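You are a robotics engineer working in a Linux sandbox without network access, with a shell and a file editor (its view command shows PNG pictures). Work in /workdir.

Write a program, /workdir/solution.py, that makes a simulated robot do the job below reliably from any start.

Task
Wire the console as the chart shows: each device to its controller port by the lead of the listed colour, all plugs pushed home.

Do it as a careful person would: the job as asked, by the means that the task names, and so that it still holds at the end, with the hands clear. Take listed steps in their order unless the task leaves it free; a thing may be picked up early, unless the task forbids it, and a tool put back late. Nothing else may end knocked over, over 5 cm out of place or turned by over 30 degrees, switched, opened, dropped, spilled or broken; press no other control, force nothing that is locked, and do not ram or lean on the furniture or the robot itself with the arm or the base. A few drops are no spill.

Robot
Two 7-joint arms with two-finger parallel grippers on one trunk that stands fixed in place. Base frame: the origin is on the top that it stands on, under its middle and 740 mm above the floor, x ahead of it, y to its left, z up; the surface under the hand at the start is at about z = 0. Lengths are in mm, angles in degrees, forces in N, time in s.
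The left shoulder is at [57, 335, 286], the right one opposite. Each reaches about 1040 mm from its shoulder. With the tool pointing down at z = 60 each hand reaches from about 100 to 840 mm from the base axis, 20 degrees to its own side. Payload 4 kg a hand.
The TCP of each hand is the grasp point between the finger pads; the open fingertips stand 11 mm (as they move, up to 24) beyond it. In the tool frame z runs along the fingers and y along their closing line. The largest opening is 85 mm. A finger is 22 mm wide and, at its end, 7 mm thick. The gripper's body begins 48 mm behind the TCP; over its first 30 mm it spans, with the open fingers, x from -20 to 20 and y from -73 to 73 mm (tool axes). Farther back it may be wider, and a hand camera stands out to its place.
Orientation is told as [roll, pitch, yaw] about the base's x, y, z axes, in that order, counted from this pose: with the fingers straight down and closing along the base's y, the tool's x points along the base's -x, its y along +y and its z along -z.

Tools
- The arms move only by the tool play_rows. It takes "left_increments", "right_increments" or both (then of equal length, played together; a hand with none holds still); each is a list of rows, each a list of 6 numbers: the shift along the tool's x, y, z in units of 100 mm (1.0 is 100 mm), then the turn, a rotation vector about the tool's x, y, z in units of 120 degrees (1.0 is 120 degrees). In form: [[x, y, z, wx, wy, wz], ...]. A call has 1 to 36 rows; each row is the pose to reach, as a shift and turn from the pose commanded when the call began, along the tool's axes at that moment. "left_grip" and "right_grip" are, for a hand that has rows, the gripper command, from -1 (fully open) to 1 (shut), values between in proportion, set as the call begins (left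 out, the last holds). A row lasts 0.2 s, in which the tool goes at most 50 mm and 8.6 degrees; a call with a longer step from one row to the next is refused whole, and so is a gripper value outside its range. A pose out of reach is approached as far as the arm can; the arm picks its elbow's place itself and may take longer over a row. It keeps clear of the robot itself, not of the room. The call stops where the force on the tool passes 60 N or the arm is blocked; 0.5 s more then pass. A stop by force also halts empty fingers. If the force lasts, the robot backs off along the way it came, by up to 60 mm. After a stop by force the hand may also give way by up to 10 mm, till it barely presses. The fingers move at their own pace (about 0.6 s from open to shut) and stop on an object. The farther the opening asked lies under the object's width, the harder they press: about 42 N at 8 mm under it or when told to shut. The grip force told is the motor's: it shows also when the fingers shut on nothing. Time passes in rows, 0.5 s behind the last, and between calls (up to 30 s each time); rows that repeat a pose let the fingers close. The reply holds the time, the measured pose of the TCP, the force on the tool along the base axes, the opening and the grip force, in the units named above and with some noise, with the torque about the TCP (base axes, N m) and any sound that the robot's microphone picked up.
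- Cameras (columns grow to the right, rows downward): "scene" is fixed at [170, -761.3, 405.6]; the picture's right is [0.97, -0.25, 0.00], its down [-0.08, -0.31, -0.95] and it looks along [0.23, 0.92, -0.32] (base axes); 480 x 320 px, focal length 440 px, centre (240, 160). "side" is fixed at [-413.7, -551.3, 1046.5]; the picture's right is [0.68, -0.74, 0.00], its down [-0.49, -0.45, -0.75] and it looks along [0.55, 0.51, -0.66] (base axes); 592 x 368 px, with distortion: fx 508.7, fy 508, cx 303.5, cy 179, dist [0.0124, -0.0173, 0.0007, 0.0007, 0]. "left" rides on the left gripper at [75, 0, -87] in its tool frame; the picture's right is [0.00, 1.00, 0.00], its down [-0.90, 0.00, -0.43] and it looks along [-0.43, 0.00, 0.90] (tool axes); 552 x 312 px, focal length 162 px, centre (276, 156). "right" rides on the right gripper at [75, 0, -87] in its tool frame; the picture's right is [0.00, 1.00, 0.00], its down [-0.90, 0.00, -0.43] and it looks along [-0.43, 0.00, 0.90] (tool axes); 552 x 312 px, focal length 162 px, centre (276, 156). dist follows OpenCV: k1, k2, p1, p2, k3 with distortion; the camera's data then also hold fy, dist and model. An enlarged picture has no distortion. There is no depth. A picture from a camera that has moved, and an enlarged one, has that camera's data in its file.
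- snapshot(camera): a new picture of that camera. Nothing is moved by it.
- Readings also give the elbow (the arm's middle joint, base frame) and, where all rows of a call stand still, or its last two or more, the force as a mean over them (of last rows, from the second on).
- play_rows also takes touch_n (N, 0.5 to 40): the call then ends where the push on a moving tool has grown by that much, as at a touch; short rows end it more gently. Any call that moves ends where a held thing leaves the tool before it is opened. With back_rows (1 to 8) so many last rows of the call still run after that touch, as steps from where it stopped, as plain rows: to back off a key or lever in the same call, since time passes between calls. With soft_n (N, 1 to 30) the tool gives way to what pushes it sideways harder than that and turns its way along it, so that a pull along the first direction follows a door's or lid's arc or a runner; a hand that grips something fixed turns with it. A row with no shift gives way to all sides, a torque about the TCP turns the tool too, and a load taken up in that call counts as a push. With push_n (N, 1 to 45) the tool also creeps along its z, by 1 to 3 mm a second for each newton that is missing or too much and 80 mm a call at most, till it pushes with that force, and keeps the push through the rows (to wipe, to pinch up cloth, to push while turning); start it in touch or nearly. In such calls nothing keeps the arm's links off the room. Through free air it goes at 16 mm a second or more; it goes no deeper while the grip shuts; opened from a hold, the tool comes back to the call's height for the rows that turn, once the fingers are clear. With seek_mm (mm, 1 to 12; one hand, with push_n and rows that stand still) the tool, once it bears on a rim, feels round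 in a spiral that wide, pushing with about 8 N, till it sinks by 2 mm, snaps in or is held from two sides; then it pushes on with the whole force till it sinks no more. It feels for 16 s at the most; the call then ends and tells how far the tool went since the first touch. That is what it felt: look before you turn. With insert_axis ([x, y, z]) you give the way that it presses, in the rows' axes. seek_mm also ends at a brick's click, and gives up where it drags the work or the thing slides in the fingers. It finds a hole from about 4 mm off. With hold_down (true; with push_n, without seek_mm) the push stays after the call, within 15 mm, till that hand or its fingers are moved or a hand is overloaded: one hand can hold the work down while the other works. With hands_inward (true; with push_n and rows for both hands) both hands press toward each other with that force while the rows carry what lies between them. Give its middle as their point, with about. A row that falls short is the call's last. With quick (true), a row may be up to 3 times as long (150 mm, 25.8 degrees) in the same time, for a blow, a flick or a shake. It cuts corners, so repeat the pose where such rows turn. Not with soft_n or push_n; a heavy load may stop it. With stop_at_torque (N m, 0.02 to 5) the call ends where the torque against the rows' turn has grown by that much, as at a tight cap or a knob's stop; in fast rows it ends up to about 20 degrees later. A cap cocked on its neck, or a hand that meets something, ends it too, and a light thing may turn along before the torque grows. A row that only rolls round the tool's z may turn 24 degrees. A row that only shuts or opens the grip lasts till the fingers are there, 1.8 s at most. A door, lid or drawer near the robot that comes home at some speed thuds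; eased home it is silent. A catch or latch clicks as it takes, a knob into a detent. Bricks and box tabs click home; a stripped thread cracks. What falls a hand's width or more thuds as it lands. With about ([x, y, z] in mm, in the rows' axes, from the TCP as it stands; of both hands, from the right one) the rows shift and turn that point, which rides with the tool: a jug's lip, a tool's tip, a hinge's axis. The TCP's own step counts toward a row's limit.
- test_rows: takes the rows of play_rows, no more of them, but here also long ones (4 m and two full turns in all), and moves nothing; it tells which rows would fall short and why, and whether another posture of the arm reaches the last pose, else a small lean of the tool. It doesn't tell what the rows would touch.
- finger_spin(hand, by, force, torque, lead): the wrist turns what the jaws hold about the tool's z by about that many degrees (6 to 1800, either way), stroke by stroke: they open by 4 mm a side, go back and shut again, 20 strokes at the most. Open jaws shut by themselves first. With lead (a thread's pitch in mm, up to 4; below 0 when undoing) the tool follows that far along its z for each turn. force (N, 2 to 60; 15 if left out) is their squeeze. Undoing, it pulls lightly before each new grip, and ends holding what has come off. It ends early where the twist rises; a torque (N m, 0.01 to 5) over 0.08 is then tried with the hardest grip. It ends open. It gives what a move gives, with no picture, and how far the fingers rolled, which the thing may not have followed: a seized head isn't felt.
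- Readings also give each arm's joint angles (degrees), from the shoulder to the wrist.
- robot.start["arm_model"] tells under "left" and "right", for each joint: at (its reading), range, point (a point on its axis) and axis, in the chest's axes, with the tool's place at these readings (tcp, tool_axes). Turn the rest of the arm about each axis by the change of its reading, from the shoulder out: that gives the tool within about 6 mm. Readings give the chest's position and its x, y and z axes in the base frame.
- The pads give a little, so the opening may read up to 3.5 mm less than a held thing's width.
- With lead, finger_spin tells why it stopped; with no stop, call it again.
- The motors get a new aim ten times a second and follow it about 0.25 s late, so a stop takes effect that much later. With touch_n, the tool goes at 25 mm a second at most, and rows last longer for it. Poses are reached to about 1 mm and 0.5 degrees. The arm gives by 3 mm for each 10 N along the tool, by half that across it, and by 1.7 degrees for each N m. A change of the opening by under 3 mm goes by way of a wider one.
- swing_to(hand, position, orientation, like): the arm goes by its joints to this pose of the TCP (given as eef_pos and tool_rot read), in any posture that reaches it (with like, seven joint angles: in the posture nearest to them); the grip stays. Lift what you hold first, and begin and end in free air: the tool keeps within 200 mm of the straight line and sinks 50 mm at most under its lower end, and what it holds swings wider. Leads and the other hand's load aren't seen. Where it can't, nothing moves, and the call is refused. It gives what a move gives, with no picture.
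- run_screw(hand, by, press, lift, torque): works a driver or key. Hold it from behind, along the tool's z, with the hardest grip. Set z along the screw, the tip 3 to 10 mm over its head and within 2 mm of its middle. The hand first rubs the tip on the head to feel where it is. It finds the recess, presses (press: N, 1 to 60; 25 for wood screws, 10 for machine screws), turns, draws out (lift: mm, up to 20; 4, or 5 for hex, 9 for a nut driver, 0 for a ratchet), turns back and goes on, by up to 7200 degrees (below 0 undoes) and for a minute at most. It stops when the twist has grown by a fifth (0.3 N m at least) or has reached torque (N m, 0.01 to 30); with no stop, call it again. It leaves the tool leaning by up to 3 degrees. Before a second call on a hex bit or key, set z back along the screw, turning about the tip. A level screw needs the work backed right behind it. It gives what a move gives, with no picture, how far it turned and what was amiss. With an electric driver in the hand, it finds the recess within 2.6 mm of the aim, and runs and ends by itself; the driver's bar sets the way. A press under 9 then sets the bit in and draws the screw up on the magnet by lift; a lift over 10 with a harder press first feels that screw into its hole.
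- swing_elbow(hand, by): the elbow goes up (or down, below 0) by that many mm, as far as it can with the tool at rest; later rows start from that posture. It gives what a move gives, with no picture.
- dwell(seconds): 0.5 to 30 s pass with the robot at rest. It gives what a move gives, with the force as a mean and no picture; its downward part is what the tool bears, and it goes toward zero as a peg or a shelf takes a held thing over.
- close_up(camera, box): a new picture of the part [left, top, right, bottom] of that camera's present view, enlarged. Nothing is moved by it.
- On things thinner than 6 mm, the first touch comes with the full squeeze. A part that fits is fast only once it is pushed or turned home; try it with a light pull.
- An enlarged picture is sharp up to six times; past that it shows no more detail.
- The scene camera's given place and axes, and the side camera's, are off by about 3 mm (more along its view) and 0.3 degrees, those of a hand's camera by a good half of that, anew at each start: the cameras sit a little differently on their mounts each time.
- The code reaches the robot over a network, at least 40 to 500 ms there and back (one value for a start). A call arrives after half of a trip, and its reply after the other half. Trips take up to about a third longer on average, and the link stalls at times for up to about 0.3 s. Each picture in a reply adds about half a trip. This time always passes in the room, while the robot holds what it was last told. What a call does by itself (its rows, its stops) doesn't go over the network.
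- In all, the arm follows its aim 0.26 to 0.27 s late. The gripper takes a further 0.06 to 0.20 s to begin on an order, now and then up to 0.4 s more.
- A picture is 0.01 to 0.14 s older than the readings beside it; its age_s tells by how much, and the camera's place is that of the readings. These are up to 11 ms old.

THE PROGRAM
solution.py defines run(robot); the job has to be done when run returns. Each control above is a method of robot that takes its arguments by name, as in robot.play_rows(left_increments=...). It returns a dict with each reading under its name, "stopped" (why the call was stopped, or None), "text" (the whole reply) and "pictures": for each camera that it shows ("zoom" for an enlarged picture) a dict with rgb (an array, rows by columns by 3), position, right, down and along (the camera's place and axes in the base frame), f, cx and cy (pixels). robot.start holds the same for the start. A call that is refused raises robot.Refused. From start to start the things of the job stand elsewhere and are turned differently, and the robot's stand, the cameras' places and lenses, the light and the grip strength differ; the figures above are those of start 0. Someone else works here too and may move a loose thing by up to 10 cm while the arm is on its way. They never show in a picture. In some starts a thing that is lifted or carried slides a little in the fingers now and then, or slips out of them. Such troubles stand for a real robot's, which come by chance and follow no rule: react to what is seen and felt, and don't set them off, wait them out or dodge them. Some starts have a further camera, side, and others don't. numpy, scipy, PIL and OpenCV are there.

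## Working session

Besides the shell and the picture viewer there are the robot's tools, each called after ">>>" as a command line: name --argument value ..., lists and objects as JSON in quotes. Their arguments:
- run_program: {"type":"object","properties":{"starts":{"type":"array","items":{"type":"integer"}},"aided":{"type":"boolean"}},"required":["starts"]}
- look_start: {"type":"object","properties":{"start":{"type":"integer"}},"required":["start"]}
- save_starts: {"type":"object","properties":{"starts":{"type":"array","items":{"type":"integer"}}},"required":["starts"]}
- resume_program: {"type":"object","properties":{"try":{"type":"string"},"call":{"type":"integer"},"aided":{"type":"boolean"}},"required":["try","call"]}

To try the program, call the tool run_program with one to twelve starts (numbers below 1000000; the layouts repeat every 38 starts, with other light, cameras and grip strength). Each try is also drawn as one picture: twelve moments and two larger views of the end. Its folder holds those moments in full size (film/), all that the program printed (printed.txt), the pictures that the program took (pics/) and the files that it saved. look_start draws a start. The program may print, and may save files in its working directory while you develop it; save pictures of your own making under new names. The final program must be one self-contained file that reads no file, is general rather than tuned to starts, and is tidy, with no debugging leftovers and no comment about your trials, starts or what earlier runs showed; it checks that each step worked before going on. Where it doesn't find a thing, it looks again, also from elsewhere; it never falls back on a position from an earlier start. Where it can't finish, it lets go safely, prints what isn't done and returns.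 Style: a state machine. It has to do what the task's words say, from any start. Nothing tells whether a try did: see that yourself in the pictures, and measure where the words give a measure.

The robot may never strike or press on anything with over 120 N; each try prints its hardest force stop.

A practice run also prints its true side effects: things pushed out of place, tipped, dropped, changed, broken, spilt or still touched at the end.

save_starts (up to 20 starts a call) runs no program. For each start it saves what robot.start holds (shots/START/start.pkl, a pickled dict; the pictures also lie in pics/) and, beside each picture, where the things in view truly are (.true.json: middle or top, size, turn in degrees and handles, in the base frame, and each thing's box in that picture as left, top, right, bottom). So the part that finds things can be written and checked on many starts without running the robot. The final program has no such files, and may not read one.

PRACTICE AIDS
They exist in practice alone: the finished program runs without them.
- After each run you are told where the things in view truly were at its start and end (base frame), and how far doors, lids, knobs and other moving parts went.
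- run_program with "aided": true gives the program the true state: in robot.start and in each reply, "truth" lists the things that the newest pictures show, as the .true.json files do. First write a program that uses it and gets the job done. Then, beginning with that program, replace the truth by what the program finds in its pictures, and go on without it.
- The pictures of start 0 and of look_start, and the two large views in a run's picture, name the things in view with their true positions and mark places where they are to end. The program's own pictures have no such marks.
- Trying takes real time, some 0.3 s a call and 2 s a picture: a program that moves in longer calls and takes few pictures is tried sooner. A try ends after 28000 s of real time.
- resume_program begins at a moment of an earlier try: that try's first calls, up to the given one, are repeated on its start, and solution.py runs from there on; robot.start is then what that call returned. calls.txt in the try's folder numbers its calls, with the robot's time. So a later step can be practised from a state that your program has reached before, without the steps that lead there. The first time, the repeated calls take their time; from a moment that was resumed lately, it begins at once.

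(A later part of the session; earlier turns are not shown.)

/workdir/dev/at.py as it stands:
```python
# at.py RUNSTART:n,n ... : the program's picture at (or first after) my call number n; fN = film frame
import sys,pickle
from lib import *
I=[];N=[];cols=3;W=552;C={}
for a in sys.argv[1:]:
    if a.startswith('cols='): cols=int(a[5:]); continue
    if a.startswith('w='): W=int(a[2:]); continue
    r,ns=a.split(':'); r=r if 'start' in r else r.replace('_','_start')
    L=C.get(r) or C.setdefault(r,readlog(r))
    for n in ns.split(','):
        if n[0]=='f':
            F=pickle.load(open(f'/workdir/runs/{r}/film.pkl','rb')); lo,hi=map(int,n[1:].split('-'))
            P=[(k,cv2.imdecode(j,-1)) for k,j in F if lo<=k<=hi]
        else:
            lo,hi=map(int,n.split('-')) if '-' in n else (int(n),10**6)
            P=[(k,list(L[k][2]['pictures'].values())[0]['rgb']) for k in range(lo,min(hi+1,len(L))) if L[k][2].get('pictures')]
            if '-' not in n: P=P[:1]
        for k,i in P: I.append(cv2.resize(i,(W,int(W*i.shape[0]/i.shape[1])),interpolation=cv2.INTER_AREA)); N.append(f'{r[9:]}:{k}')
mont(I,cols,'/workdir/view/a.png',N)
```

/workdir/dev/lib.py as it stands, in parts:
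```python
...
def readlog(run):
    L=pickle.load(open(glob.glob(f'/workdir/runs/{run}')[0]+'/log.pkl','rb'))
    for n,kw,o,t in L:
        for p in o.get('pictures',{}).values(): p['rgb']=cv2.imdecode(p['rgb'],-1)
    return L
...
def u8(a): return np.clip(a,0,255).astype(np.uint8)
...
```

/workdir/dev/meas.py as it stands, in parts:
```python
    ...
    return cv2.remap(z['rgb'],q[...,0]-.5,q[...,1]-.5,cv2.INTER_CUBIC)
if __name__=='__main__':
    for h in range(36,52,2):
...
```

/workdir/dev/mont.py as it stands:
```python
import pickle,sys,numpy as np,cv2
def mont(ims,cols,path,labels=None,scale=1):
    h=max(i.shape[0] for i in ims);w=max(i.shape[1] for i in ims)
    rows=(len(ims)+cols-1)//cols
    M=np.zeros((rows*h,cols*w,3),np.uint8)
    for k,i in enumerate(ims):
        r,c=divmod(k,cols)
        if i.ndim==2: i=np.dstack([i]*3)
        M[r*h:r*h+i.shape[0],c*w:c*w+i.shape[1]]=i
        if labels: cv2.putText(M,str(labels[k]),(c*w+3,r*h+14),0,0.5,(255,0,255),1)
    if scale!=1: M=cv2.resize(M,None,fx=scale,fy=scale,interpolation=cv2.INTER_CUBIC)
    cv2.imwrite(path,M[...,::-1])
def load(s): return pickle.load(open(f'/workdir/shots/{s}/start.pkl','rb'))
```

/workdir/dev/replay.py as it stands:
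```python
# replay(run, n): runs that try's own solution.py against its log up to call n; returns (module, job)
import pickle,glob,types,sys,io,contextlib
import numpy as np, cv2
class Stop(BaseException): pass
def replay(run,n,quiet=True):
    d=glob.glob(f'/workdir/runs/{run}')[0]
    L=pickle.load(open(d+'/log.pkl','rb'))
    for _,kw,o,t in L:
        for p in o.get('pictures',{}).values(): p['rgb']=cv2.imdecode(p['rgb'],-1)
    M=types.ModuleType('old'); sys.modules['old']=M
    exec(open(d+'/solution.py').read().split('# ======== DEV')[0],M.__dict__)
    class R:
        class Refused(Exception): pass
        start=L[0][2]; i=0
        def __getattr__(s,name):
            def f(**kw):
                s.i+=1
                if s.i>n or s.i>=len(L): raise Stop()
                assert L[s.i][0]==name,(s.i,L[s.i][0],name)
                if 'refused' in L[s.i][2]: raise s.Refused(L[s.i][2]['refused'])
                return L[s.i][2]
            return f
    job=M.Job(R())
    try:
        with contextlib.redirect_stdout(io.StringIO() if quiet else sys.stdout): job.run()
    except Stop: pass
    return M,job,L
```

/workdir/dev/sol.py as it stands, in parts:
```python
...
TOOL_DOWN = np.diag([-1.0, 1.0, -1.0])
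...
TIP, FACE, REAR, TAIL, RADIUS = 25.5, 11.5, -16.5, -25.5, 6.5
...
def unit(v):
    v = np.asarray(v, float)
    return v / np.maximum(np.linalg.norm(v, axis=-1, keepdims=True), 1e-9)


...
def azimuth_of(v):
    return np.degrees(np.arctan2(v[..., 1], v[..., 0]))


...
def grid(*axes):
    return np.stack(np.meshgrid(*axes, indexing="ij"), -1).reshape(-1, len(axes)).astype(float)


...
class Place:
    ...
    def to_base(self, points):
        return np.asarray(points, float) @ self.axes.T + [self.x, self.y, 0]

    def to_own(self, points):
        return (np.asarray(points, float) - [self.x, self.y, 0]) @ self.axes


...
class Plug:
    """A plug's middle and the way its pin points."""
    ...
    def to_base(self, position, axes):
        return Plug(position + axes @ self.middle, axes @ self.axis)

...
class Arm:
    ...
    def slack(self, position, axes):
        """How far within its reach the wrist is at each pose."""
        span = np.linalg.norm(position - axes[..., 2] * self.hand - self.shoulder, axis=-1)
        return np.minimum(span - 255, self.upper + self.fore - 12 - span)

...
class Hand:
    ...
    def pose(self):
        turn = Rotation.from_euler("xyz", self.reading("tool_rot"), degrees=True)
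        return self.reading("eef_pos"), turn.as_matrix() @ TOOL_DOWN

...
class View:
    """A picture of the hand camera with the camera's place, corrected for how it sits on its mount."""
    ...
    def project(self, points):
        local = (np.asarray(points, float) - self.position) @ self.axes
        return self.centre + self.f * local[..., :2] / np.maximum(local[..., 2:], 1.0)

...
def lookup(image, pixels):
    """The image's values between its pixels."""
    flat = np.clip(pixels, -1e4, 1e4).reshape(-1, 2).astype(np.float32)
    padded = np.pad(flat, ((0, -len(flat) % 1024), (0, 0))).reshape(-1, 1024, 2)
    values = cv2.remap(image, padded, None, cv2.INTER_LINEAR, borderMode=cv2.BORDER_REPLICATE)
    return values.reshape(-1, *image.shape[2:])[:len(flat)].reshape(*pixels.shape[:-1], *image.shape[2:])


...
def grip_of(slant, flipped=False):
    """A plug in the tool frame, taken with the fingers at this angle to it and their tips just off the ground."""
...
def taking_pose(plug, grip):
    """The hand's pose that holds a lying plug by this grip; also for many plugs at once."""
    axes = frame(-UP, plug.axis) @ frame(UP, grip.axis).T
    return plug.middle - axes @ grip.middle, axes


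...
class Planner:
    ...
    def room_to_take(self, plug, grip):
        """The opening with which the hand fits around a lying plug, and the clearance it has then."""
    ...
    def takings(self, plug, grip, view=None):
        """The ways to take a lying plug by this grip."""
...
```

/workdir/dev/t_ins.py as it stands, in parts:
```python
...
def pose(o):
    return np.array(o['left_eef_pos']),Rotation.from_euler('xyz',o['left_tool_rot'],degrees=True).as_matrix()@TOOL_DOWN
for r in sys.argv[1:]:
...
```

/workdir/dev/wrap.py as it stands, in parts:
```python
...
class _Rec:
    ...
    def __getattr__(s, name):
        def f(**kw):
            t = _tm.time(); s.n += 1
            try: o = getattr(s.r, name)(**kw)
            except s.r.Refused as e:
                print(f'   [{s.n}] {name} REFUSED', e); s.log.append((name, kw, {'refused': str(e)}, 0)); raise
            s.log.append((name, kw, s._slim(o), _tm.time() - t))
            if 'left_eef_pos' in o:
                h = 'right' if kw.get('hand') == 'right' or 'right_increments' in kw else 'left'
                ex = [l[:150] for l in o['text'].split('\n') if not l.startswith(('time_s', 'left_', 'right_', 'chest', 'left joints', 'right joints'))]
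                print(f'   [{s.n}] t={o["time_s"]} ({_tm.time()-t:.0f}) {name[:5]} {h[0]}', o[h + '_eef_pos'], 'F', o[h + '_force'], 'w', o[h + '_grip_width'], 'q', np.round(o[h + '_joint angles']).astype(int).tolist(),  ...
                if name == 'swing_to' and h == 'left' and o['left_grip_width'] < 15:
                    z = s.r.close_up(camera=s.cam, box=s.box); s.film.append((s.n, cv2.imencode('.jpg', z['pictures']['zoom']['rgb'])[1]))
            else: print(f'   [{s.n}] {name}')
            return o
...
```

View /workdir/view/a.png

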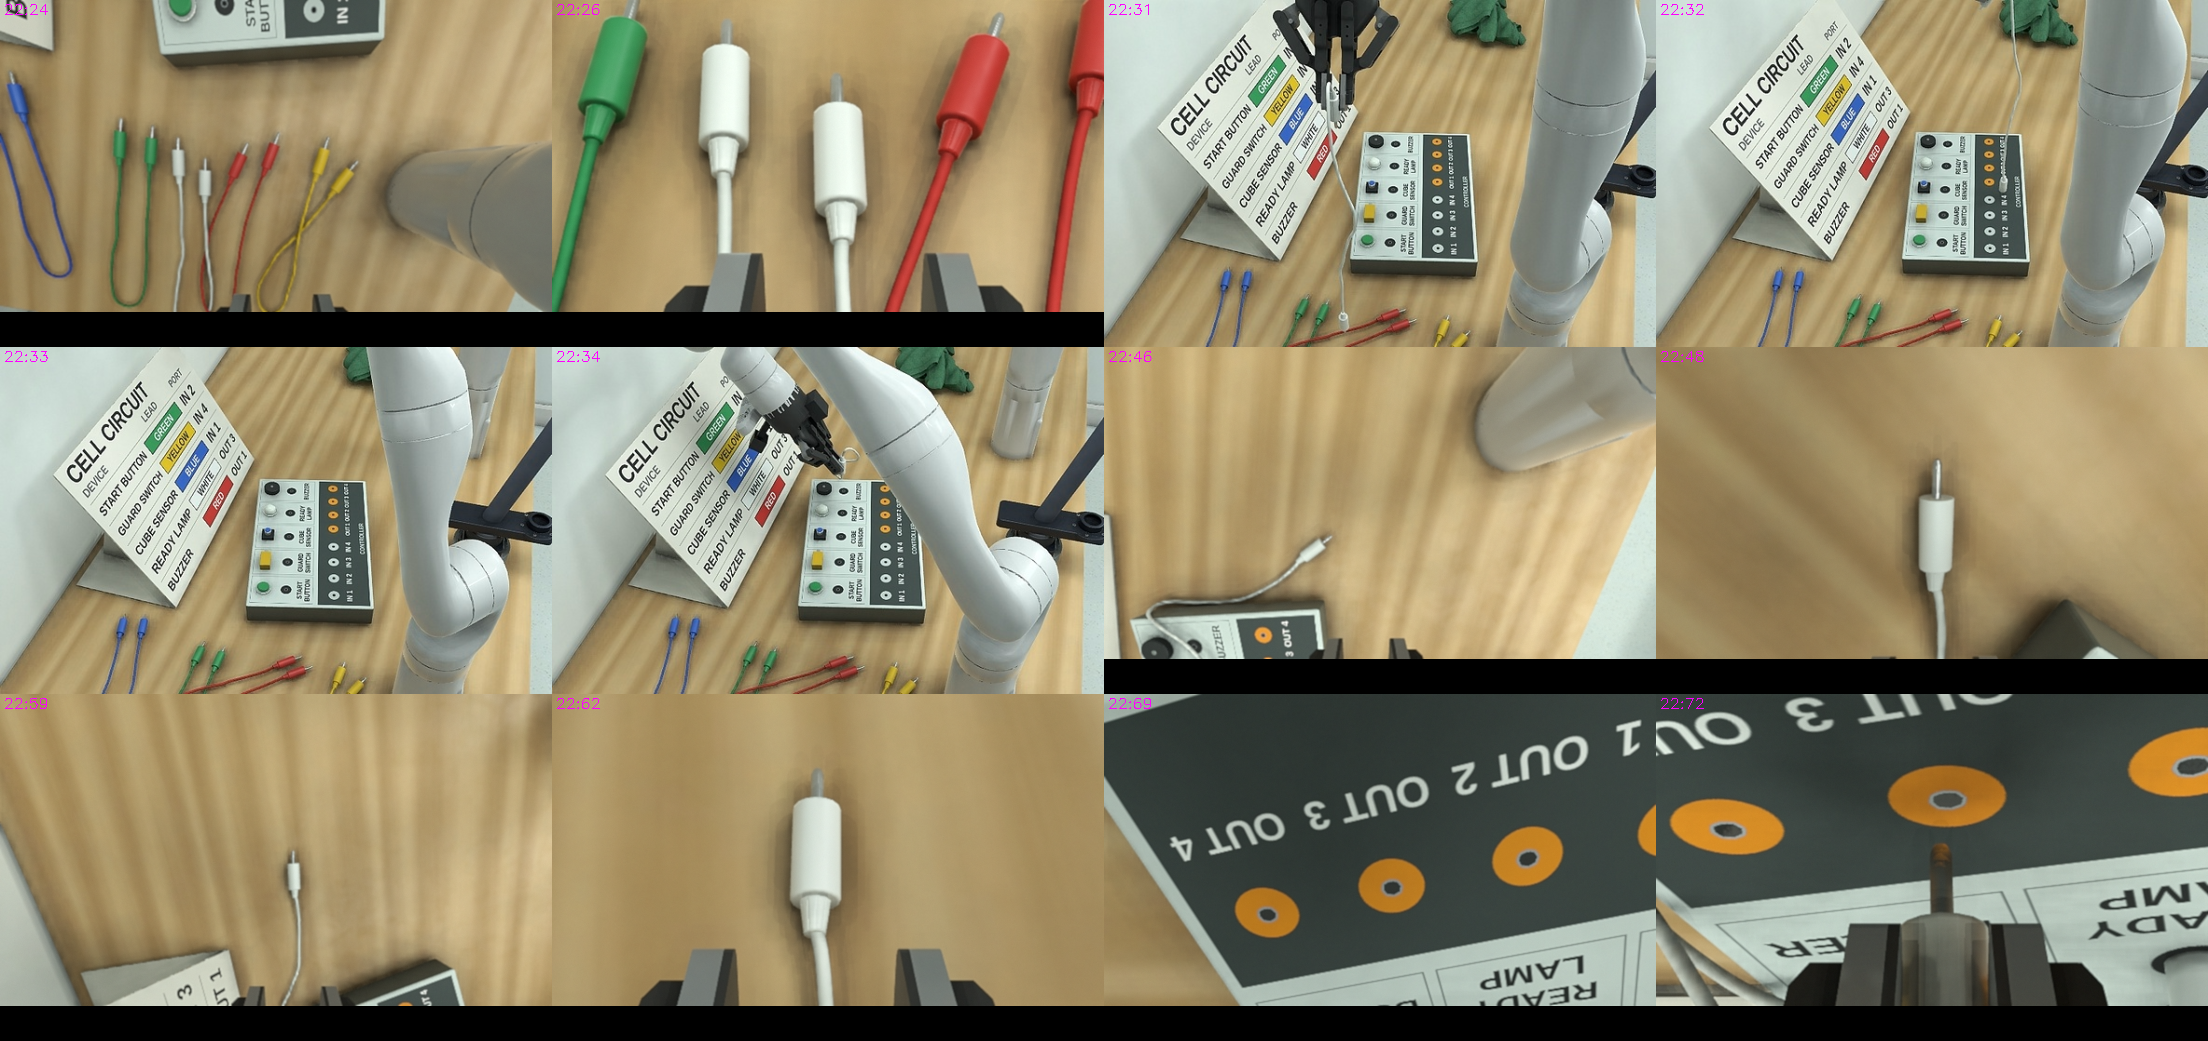

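```bash
cd /workdir/dev; cat lib.py | head -60; cat > held_set.py <<'E'
# collects (run, call, colour, picture, pose, expected grip) of the pictures at the 21 mm stage
import re,glob,pickle,sys
from lib import *
from replay import replay
out=[]
for d in sorted(glob.glob('/workdir/runs/011_start*')):
    r=d.split('/')[-1]; L=readlog(r); n=0; col=None; slant=None
    T=open(d+'/printed.txt').read().split('\n')
    for i,l in enumerate(T):
        m=re.match(r'   \[(\d+)\]',l)
        if m: n=int(m[1])
        m=re.match(r'Taking (\w+) .* slant (\d+)',l)
        if m: col,slant=m[1],int(m[2])
        if l.startswith('   ring '):
            dep=next(x for x in T[i:] if x.startswith('   depth'))
            out.append(dict(run=r,n=n,col=col,slant=slant,pic=L[n][2]['pictures']['zoom'],read=L[n-1][2],res=dep.strip()))
pickle.dump(out,open('/tmp/held.pkl','wb')); print(len(out))
I=[o['pic']['rgb'][:,136:416] for o in out]; N=[f"{o['run'][9:]}:{o['n']} {o['slant']} {o['res'][-4:]}" for o in out]
mont([cv2.resize(i,(196,218),interpolation=cv2.INTER_AREA) for i in I],10,'/workdir/view/a.png',N)
E
python held_set.py
```

```text
import pickle,sys,glob,time,json
import numpy as np, cv2
from sol import *
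from mont import mont, load
np.set_printoptions(precision=2,suppress=True,linewidth=200)
def readlog(run):
    L=pickle.load(open(glob.glob(f'/workdir/runs/{run}')[0]+'/log.pkl','rb'))
    for n,kw,o,t in L:
        for p in o.get('pictures',{}).values(): p['rgb']=cv2.imdecode(p['rgb'],-1)
    return L
def views(L,mount=np.zeros(6),white=np.full(3,200.)):
    out=[]
    for i,(n,kw,o,t) in enumerate(L):
        if n in('close_up','snapshot'):
            v=View(o['pictures']['zoom' if n=='close_up' else 'left'],mount,white); v.n=i; v.truth=o.get('truth',[]); v.reply=o; out.append(v)
    return out
def truth(L,word):
    for n,kw,o,t in L:
        for x in o.get('truth',[]):
            if word in x['name']: return x
def u8(a): return np.clip(a,0,255).astype(np.uint8)
GATHER=[f'009_start{s}' for s in (1,3,4,6,7,9,11,13,15,18)]
def prep(r):
    L=readlog(r); V=views(L)
    c,s=find_console(V[0],[330,90]); c,_=fit_console(V[:1],c)
    c,m=fit_console(V[2:5],c,True)
    w=panel_colour(V[2],c)
    for v in V: v.remount(m); v.white=w
    return L,V,c,m
def cached():
    import os
    if not os.path.exists('/tmp/g.pkl'): pickle.dump([prep(r) for r in GATHER],open('/tmp/g.pkl','wb'))
    return pickle.load(open('/tmp/g.pkl','rb'))
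def mkroom(c,ch):
    room=Room(); room.console=c; room.chart=ch; room.wall=Place(*ch.to_base([0,228,0])[:2],ch.yaw)
    room.posts+=[(np.array([57,335,0.]),np.array([57,335,286.]),50)]
    return room
def draw(im,v,p,col=(255,0,255)):
    a,b,c=v.project(p.at(np.array([TAIL,FACE,TIP])))
    cv2.line(im,tuple(np.int32(a*16)),tuple(np.int32(b*16)),col,1,16,4); cv2.circle(im,tuple(np.int32(c*16)),32,col,1,16,4)
def true_plugs(T,col):
    P=[np.array(t['centre']) for t in T if t['name']==col+' plug']
    K=[t for t in T if t['name']==col+' lead']
    out=[]
    for p in P:
        k=np.array(K[0]['corners']) if K else np.array([p+[1,0,0]]); k=k[np.argmin(np.linalg.norm(k-p,axis=1))]; a=p-k; a[2]=0; out.append(Plug(p,unit(a)))
    return out
55
```

View /workdir/view/a.png

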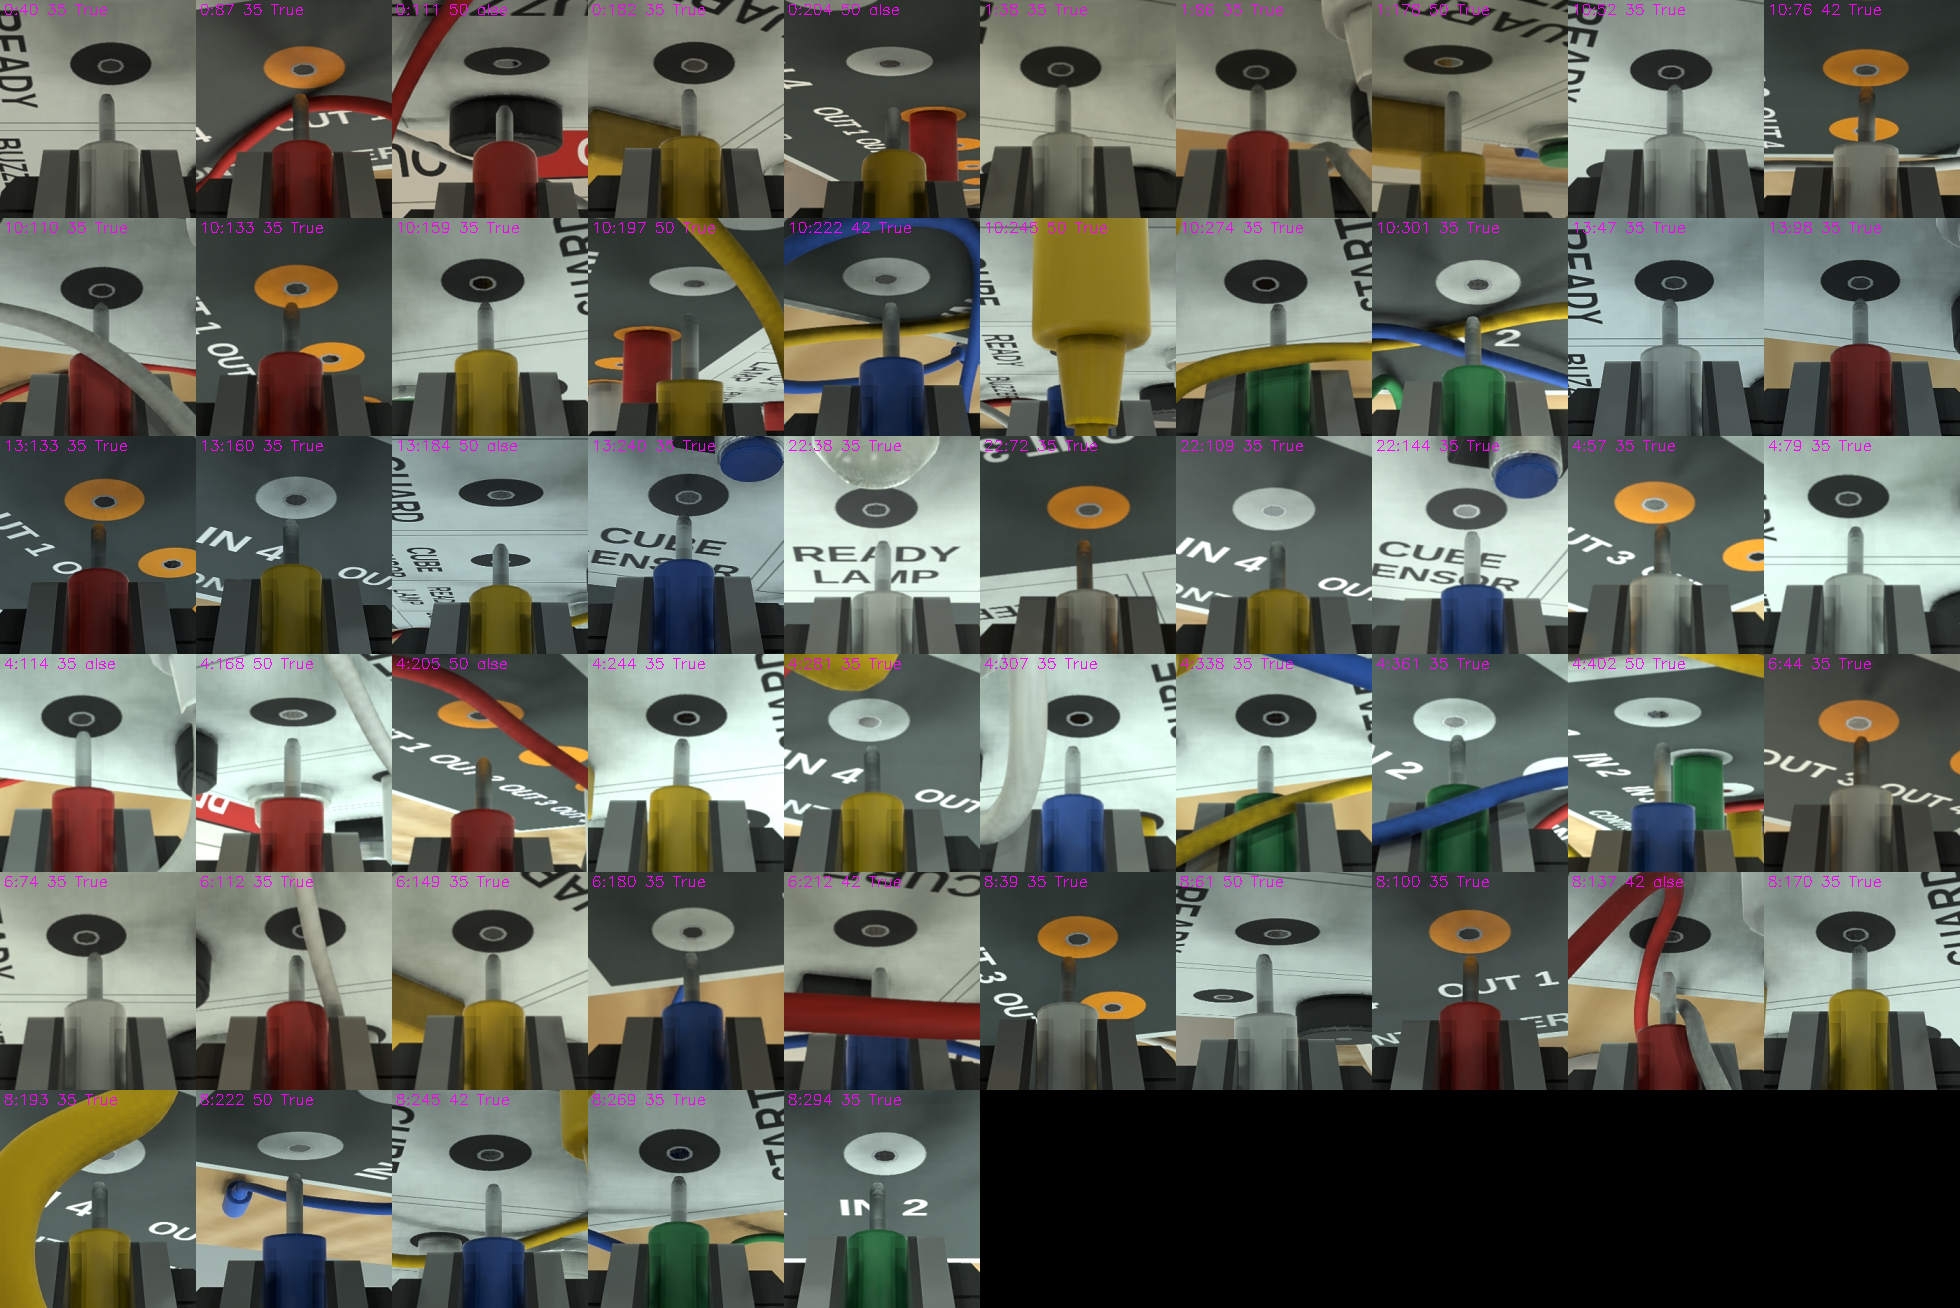

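```bash
cd /workdir/dev; cat > t_x.py <<'E'
from replay import replay
import numpy as np
np.set_printoptions(precision=1,suppress=True)
import sys
for n in (114,127,140,155):
    M,job,L=replay('011_start1',n)
    c=job.room.console
    own=lambda p:(c.to_own(p.middle)[:2],round((M.azimuth_of(p.axis)-c.yaw+180)%360-180))
    print(n,L[n][0],'expected',c.to_own(job.expected['yellow'])[:2],'step',own(job.step.plug),[own(p) for p in job.plugs])
    for p in job.plugs:
        print('  ',[(s,np.round(job.planner.room_to_take(p,M.grip_of(s)),1),len(job.planner.takings(p,M.grip_of(s))),round(job.hand.arm.slack(*M.taking_pose(p,M.grip_of(s))))) for s in M.PLUGGING_SLANTS])
E
python t_x.py; python at.py 011_1:102,104,114-117,127-130,140-143,153-158 cols=4 w=480
```

```text
114 swing_to expected [-260.  -80.] step (array([-206.1, -174.9]), -15) [(array([-215.4, -208.3]), -16), (array([-206.1, -174.9]), -15)]
   [(35, array([ 26. , -42.2]), 0, -55), (30, array([ 26., -42.]), 0, -32), (42, array([ 26. , -41.6]), 0, -86), (50, array([ 26. , -42.2]), 0, -118)]
   [(35, array([26. , -8.6]), 0, -39), (30, array([26. , -8.6]), 0, -18), (42, array([26. , -8.6]), 0, -67), (50, array([26. , -8.7]), 0, -95)]
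127 swing_to expected [-300.  -20.] step (array([-251.7,  -76.7]), 1) [(array([-220.4, -204.3]), -23), (array([-251.7,  -76.7]), 1)]
   [(35, array([ 26. , -27.1]), 0, -34), (30, array([ 26. , -27.3]), 0, -12), (42, array([ 26. , -27.2]), 0, -64), (50, array([ 26. , -27.3]), 0, -95)]
   [(35, array([26. ,  9.8]), 0, 10), (30, array([26. ,  9.2]), 0, 28), (42, array([26. , 10.6]), 0, -14), (50, array([26. , 11.3]), 0, -38)]
140 swing_to expected [-240.   20.] step (array([-295.,  -15.]), 41) [(array([-295.,  -15.]), 41)]
   [(35, array([26. ,  9.8]), 0, -69), (30, array([26. ,  9.2]), 0, -52), (42, array([26. , 10.6]), 0, -89), (50, array([26. , 11.3]), 0, -103)]
155 swing_to expected [-280.  160.] step (array([-238.6,   22.6]), 28) [(array([-238.6,   22.6]), 28)]
   [(35, array([26. ,  9.8]), 0, -32), (30, array([26. ,  9.2]), 0, -19), (42, array([26. , 10.6]), 0, -45), (50, array([26. , 11.3]), 0, -52)]
```

View /workdir/view/a.png

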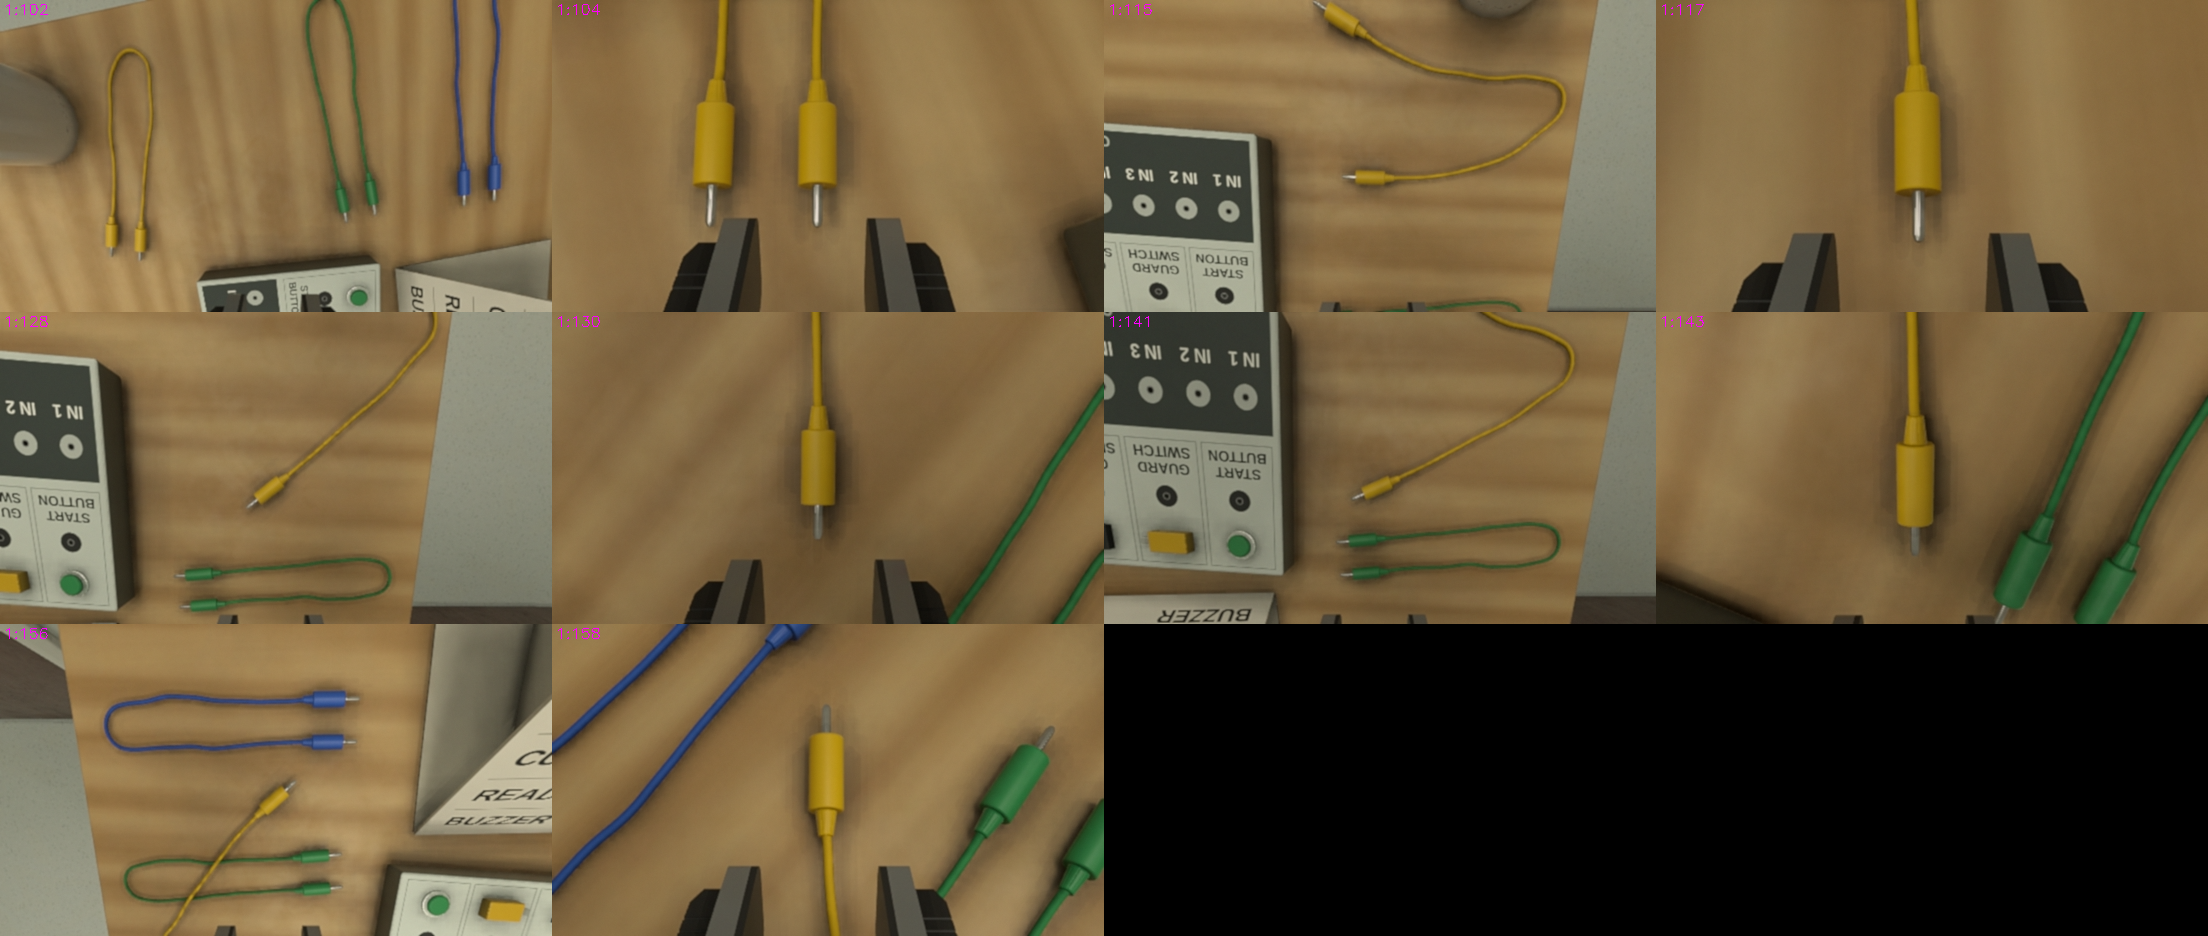

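```bash
cd /workdir/dev; cat > t_held.py <<'E'
from lib import *
import sys
# rows: along, radius, angle about the axis from the side that faces the camera, outward normal (along, radial), weight
def contour():
    rows=[]
    def add(weight,pts):
        for p in pts: rows.append((*p,weight/len(pts)))
    add(0.30,[(FACE-0.1,6.1,a,1,0.1) for a in np.linspace(-66,66,12)])
    add(0.25,[(REAR+0.1,6.1,a,-1,0.1) for a in np.linspace(-66,66,12)])
    add(0.12,[(s,2,a,0,1) for s in (19,21,23) for a in (-90,90)])
    add(0.18,[(TIP,1.0,a,1,0) for a in (-40,0,40)]+[(24.4,1.5,a,0.4,0.9) for a in (-90,90)])
    add(0.10,[(s,r,a,0,1) for s,r in ((-22,3.1),(-24,2.85)) for a in (-90,90)])
    add(0.05,[(TAIL,2.6,a,-1,0) for a in (-50,0,50)])
    return np.array(rows)
C=contour()
def pts(view,middles,axes,d):
    side=unit(np.cross(axes,middles-view.position)); near=np.cross(axes,side)
    s,r,a,ns,nr,w=C.T; a=np.radians(a)
    loc=np.c_[s+d*ns,(r+d*nr)*np.cos(a),(r+d*nr)*np.sin(a)]
    return middles[:,None]+loc@np.stack([axes,near,side],1)
def edge_scores(view,img,middles,axes,d=0.35):
    a,b=(lookup(img,view.project(pts(view,middles,axes,k*d))) for k in (-1,1))
    g=np.linalg.norm(a-b,axis=-1)
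    return (g/(g+0.25))@C[:,5]
def fit_held(view,pose,guess):
    img=np.log(cv2.GaussianBlur(view.rgb,(0,0),0.8)+12)
    p=guess.to_base(*pose); y=pose[1][:,1]; sight=unit(p.middle-view.position); across=np.cross(y,sight)
    best=np.zeros(4)
    for tries,d in ((grid(np.arange(-10,10.1,0.6),np.arange(-6,6.1,3),(-0.6,0,0.6),np.arange(-45,46,3)),0.55),)+tuple((grid(*[np.arange(-2,3)*k*z for k in (0.3,1.5,0.25,1.5)]),0.35) for z in (1,1,0.5,0.25)):
        t=best+tries; a=np.radians(t[:,3:])
        m=p.middle+t[:,:3]@[across,sight,y]; ax=p.axis*np.cos(a)+np.cross(y,p.axis)*np.sin(a)
        s=edge_scores(view,img,m,ax,d)-0.001*t[:,1]**2-0.00002*t[:,3]**2
        k=s.argmax(); best=t[k]
    return Plug(m[k],ax[k]),best,s[k]
def pose_of(o): return np.array(o['left_eef_pos']),Rotation.from_euler('xyz',o['left_tool_rot'],degrees=True).as_matrix()@TOOL_DOWN
def show(v,p,Z=2):
    im=cv2.resize(u8(v.rgb*1.3),None,fx=Z,fy=Z,interpolation=cv2.INTER_CUBIC)
    for q in v.project(pts(v,p.middle[None],p.axis[None],0))[0]: cv2.circle(im,tuple(np.int32((q*Z+(Z-1)/2)*16)),24,(255,0,255),-1,16,4)
    return im[:,Z*176:Z*376]
if __name__=='__main__':
    from replay import replay
    I=[];N=[]
    for r,n in (('0',114),('0',207),('13',187),('4',117),('4',126),('4',211),('8',140),('0',123)):
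        M,job,L=replay('011_start'+r,n)
        while L[n][0]!='close_up': n+=1
        v=View(L[n][2]['pictures']['zoom'],job.eye.mount,job.eye.white); pose=pose_of(L[n-1][2])
        g=job.hand.load.plug; t=time.time()
        p,b,s=fit_held(v,pose,Plug(g.middle,g.axis)); print(r,n,b,round(s,2),round(time.time()-t,1)); I.append(show(v,p)); N.append(f'{r}:{n}')
    mont(I,4,'/workdir/view/a.png',N)
E
python t_held.py
```

```text
0 114 [  2.67   1.12  -0.35 -18.  ] 0.64 0.2
0 207 [  1.1   -0.75   1.1  -32.62] 0.48 0.2
13 187 [ -1.68  -2.25  -0.19 -22.5 ] 0.64 0.1
4 117 [ -1.53  -2.25   0.54 -18.  ] 0.46 0.2
4 126 [ -1.23   2.62   0.66 -23.25] 0.42 0.1
4 213 [ -0.1    0.38   1.29 -36.  ] 0.48 0.2
8 140 [-0.48 -1.12  0.06 -0.38] 0.57 0.2
0 123 [  3.72   1.5   -0.47 -10.5 ] 0.58 0.1
```

View /workdir/view/a.png

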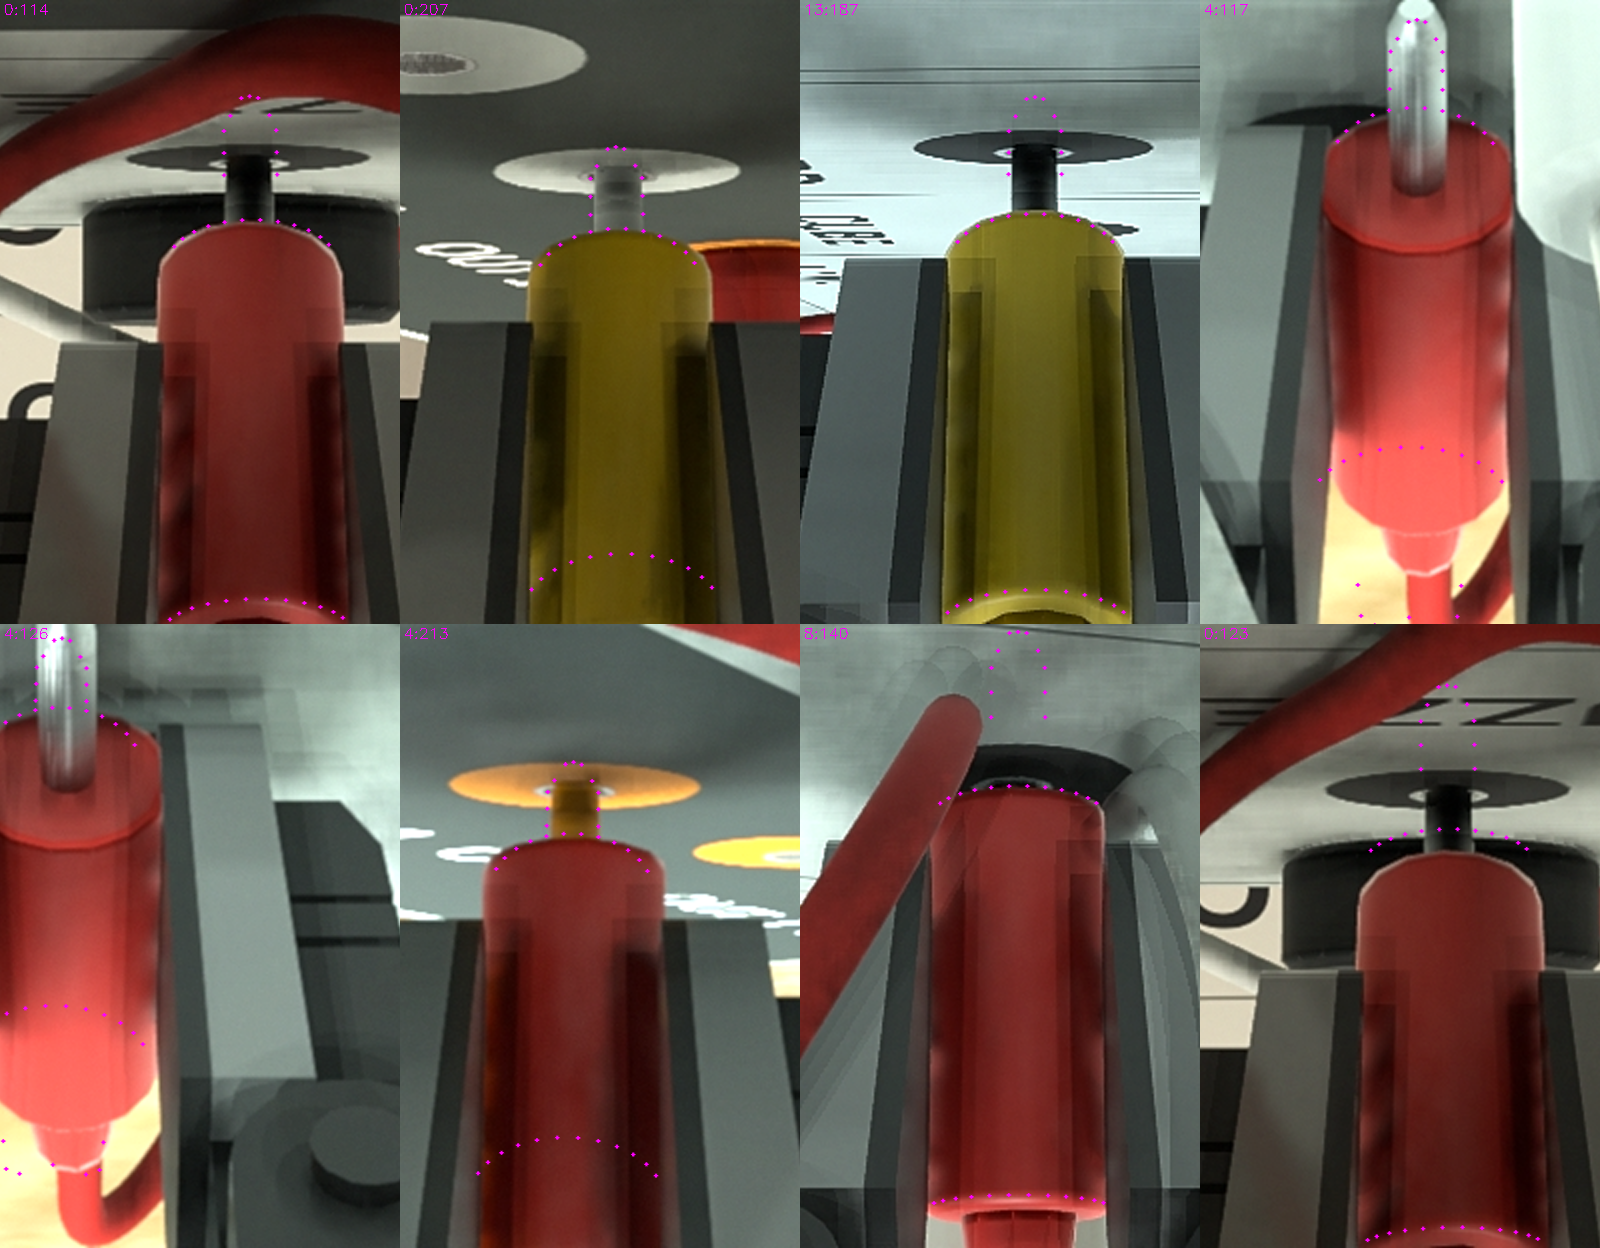

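```bash
cd /workdir/dev; cp -r src src_v2; cat build.sh; cat src/e_chart.py | head -110
```

```text
#!/bin/bash
cd /workdir/dev
cat src/*.py > sol.py
cp sol.py ../solution.py
for f in "$@"; do cat $f >> ../solution.py; done
python3 -m py_compile ../solution.py; rm -rf ../__pycache__


# ---------------------------------------------------------------- the chart

def on_card(x, height):
    """Points of the chart's leaning face, in the chart's own frame."""
    x, height = np.broadcast_arrays(x, height)
    return np.stack([x, height * np.sin(CARD_LEAN), height * np.cos(CARD_LEAN)], -1)


def find_chart(view, console):
    """The chart's place behind the console, by its column of swatches; and how well that fits."""
    painted = np.max([view.colours[name] for name in COLOURS if name != "white"], 0)
    paper = view.colours["white"]

    def fit(places, slack):
        ends = np.r_[SWATCH[0] + slack + np.arange(3) * 4, SWATCH[1] - slack - np.arange(3) * 4]
        rims = np.r_[SWATCH[0] - 1.5 - slack, SWATCH[1] + 1.5 + slack, 3 + slack - CARD_HALF, CARD_HALF - 3 - slack]
        inner = grid(ends, np.add.outer(CARD_ROWS, [slack - 11, 0, 11 - slack]).ravel())
        outer = np.vstack([grid(ends, np.add.outer(CARD_ROWS, [-15 - slack, 15 + slack]).ravel()),
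                           grid(rims, np.add.outer(CARD_ROWS, [-9, 0, 9]).ravel())])
        origins, axes = places * [1, 1, 0], frame(heading(places[:, 2]), UP)
        inner, outer = (view.project(placed(on_card(*points.T), origins, axes)) for points in (inner, outer))
        return (lookup(painted, inner) * view.holds(inner)).mean(1) * lookup(paper, outer).mean(1)

    places = grid(np.arange(-240, 241, 8), np.arange(100, 330, 8), np.arange(-40, 41, 5))
    places = np.c_[console.to_base(places)[:, :2], console.yaw + places[:, 2]]
    best = places[np.concatenate([fit(part, 4) for part in np.array_split(places, 20)]).argmax()]
    for step in (4, 2, 1, 0.5):
        places = best + grid(*[np.arange(-3, 4)] * 3) * [step, step, step / 2]
        scores = fit(places, 0.5)
        best = places[scores > scores.max() - 1e-3].mean(0)
    return Place(*best), float(scores.max())


def inked(view, points, light_on_dark=False):
    """How much ink there is at each point of a printed patch (0 to 1)."""
    grey = view.sample(view.rgb.mean(2), points) * (-1 if light_on_dark else 1)
    ink = cv2.morphologyEx(grey, cv2.MORPH_BLACKHAT, np.ones((21, 21)))
    return ramp(ink / (np.percentile(ink, 98) + 1e-3), 0.15, 1).astype(np.float32)


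def trimmed(ink):
    rows, columns = (np.flatnonzero((ink > 0.5).sum(axis) > 1) for axis in (1, 0))
    if len(rows) < 4 or len(columns) < 2:
        raise Setback("a printed word can't be made out")
    return ink[rows[0]:rows[-1] + 1, columns[0]:columns[-1] + 1]


def halves(ink, axis):
    """The two parts of a print on either side of its widest gap along an axis, and that gap."""
    filled = np.flatnonzero((ink > 0.5).sum(1 - axis) > 1)
    cut = np.diff(filled).argmax()
    return np.split(ink, [(filled[cut] + filled[cut + 1] + 1) // 2], axis), filled[cut + 1] - filled[cut] - 1


def likeness(line, words):
    """How alike a printed line and a label of one or two words are, by the least alike word (1 at best)."""
    parts, gap = halves(line, 1) if len(words) > 1 else ([line], 1)
    if not gap:
        return 0.0
    scores = []
    for pair in zip(map(trimmed, parts), words):
        shapes = [word.shape[1] / word.shape[0] for word in pair]
        size = (int(20 * np.mean(shapes)), 20)
        a, b = (cv2.GaussianBlur(cv2.resize(word, size, interpolation=cv2.INTER_AREA), (0, 0), 1.2) for word in pair)
        match = cv2.matchTemplate(np.pad(a, 2, "edge"), b, cv2.TM_CCOEFF_NORMED).max()
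        scores.append(match - 0.5 * abs(np.log(shapes[0] / shapes[1])))
    return min(scores)


def label_patch(console, name):
    """The points of the console's deck that bear a socket's label."""
    half, top, foot = (17.5, -58, -75) if name in PORTS else (27, 27, -1)
    return console.to_base(sheet(SOCKETS[name][0] + np.arange(-half, half, 0.25), np.arange(top, foot, -0.25), DECK))


def label_words(view, console, name):
    ink = trimmed(inked(view, label_patch(console, name), name in PORTS))
    parts, gap = halves(ink, 1 if name in PORTS else 0)
    return [trimmed(part) for part in parts] if gap else [ink]


def assign(scores, names):
    """A different name for each row of scores, if each is clearly that row's best."""
    rows, columns = linear_sum_assignment(-np.array(scores))
    for row, column in zip(rows, columns):
        if scores[row][column] < max(0.5, np.delete(scores[row], column).max() + 0.1):
            raise Setback("a row of the chart can't be read for certain")
    return [names[column] for column in columns]


def read_chart(view, chart, labels):
    """The chart's rows as (device, colour, port); its words are matched to those on the console."""
    def column(left, right, names):
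        cells = [on_card(*np.meshgrid(np.arange(left, right, 0.5), row + np.arange(16, -16, -0.5))) for row in CARD_ROWS]
        lines = [trimmed(inked(view, chart.to_base(cell))) for cell in cells]
        return assign([[likeness(line, labels[name]) for name in names] for line in lines], list(names))

    swatches = [chart.to_base(on_card(*grid(np.add(SWATCH, [10, -10]), row + np.arange(-7, 8)).T)) for row in CARD_ROWS]
    colours = assign([[view.sample(view.colours[name], s).mean() for name in COLOURS] for s in swatches], COLOURS)
    return list(zip(column(7 - CARD_HALF, SWATCH[0] - 6, DEVICES), colours, column(SWATCH[1] + 6, CARD_HALF - 6, PORTS)))
```

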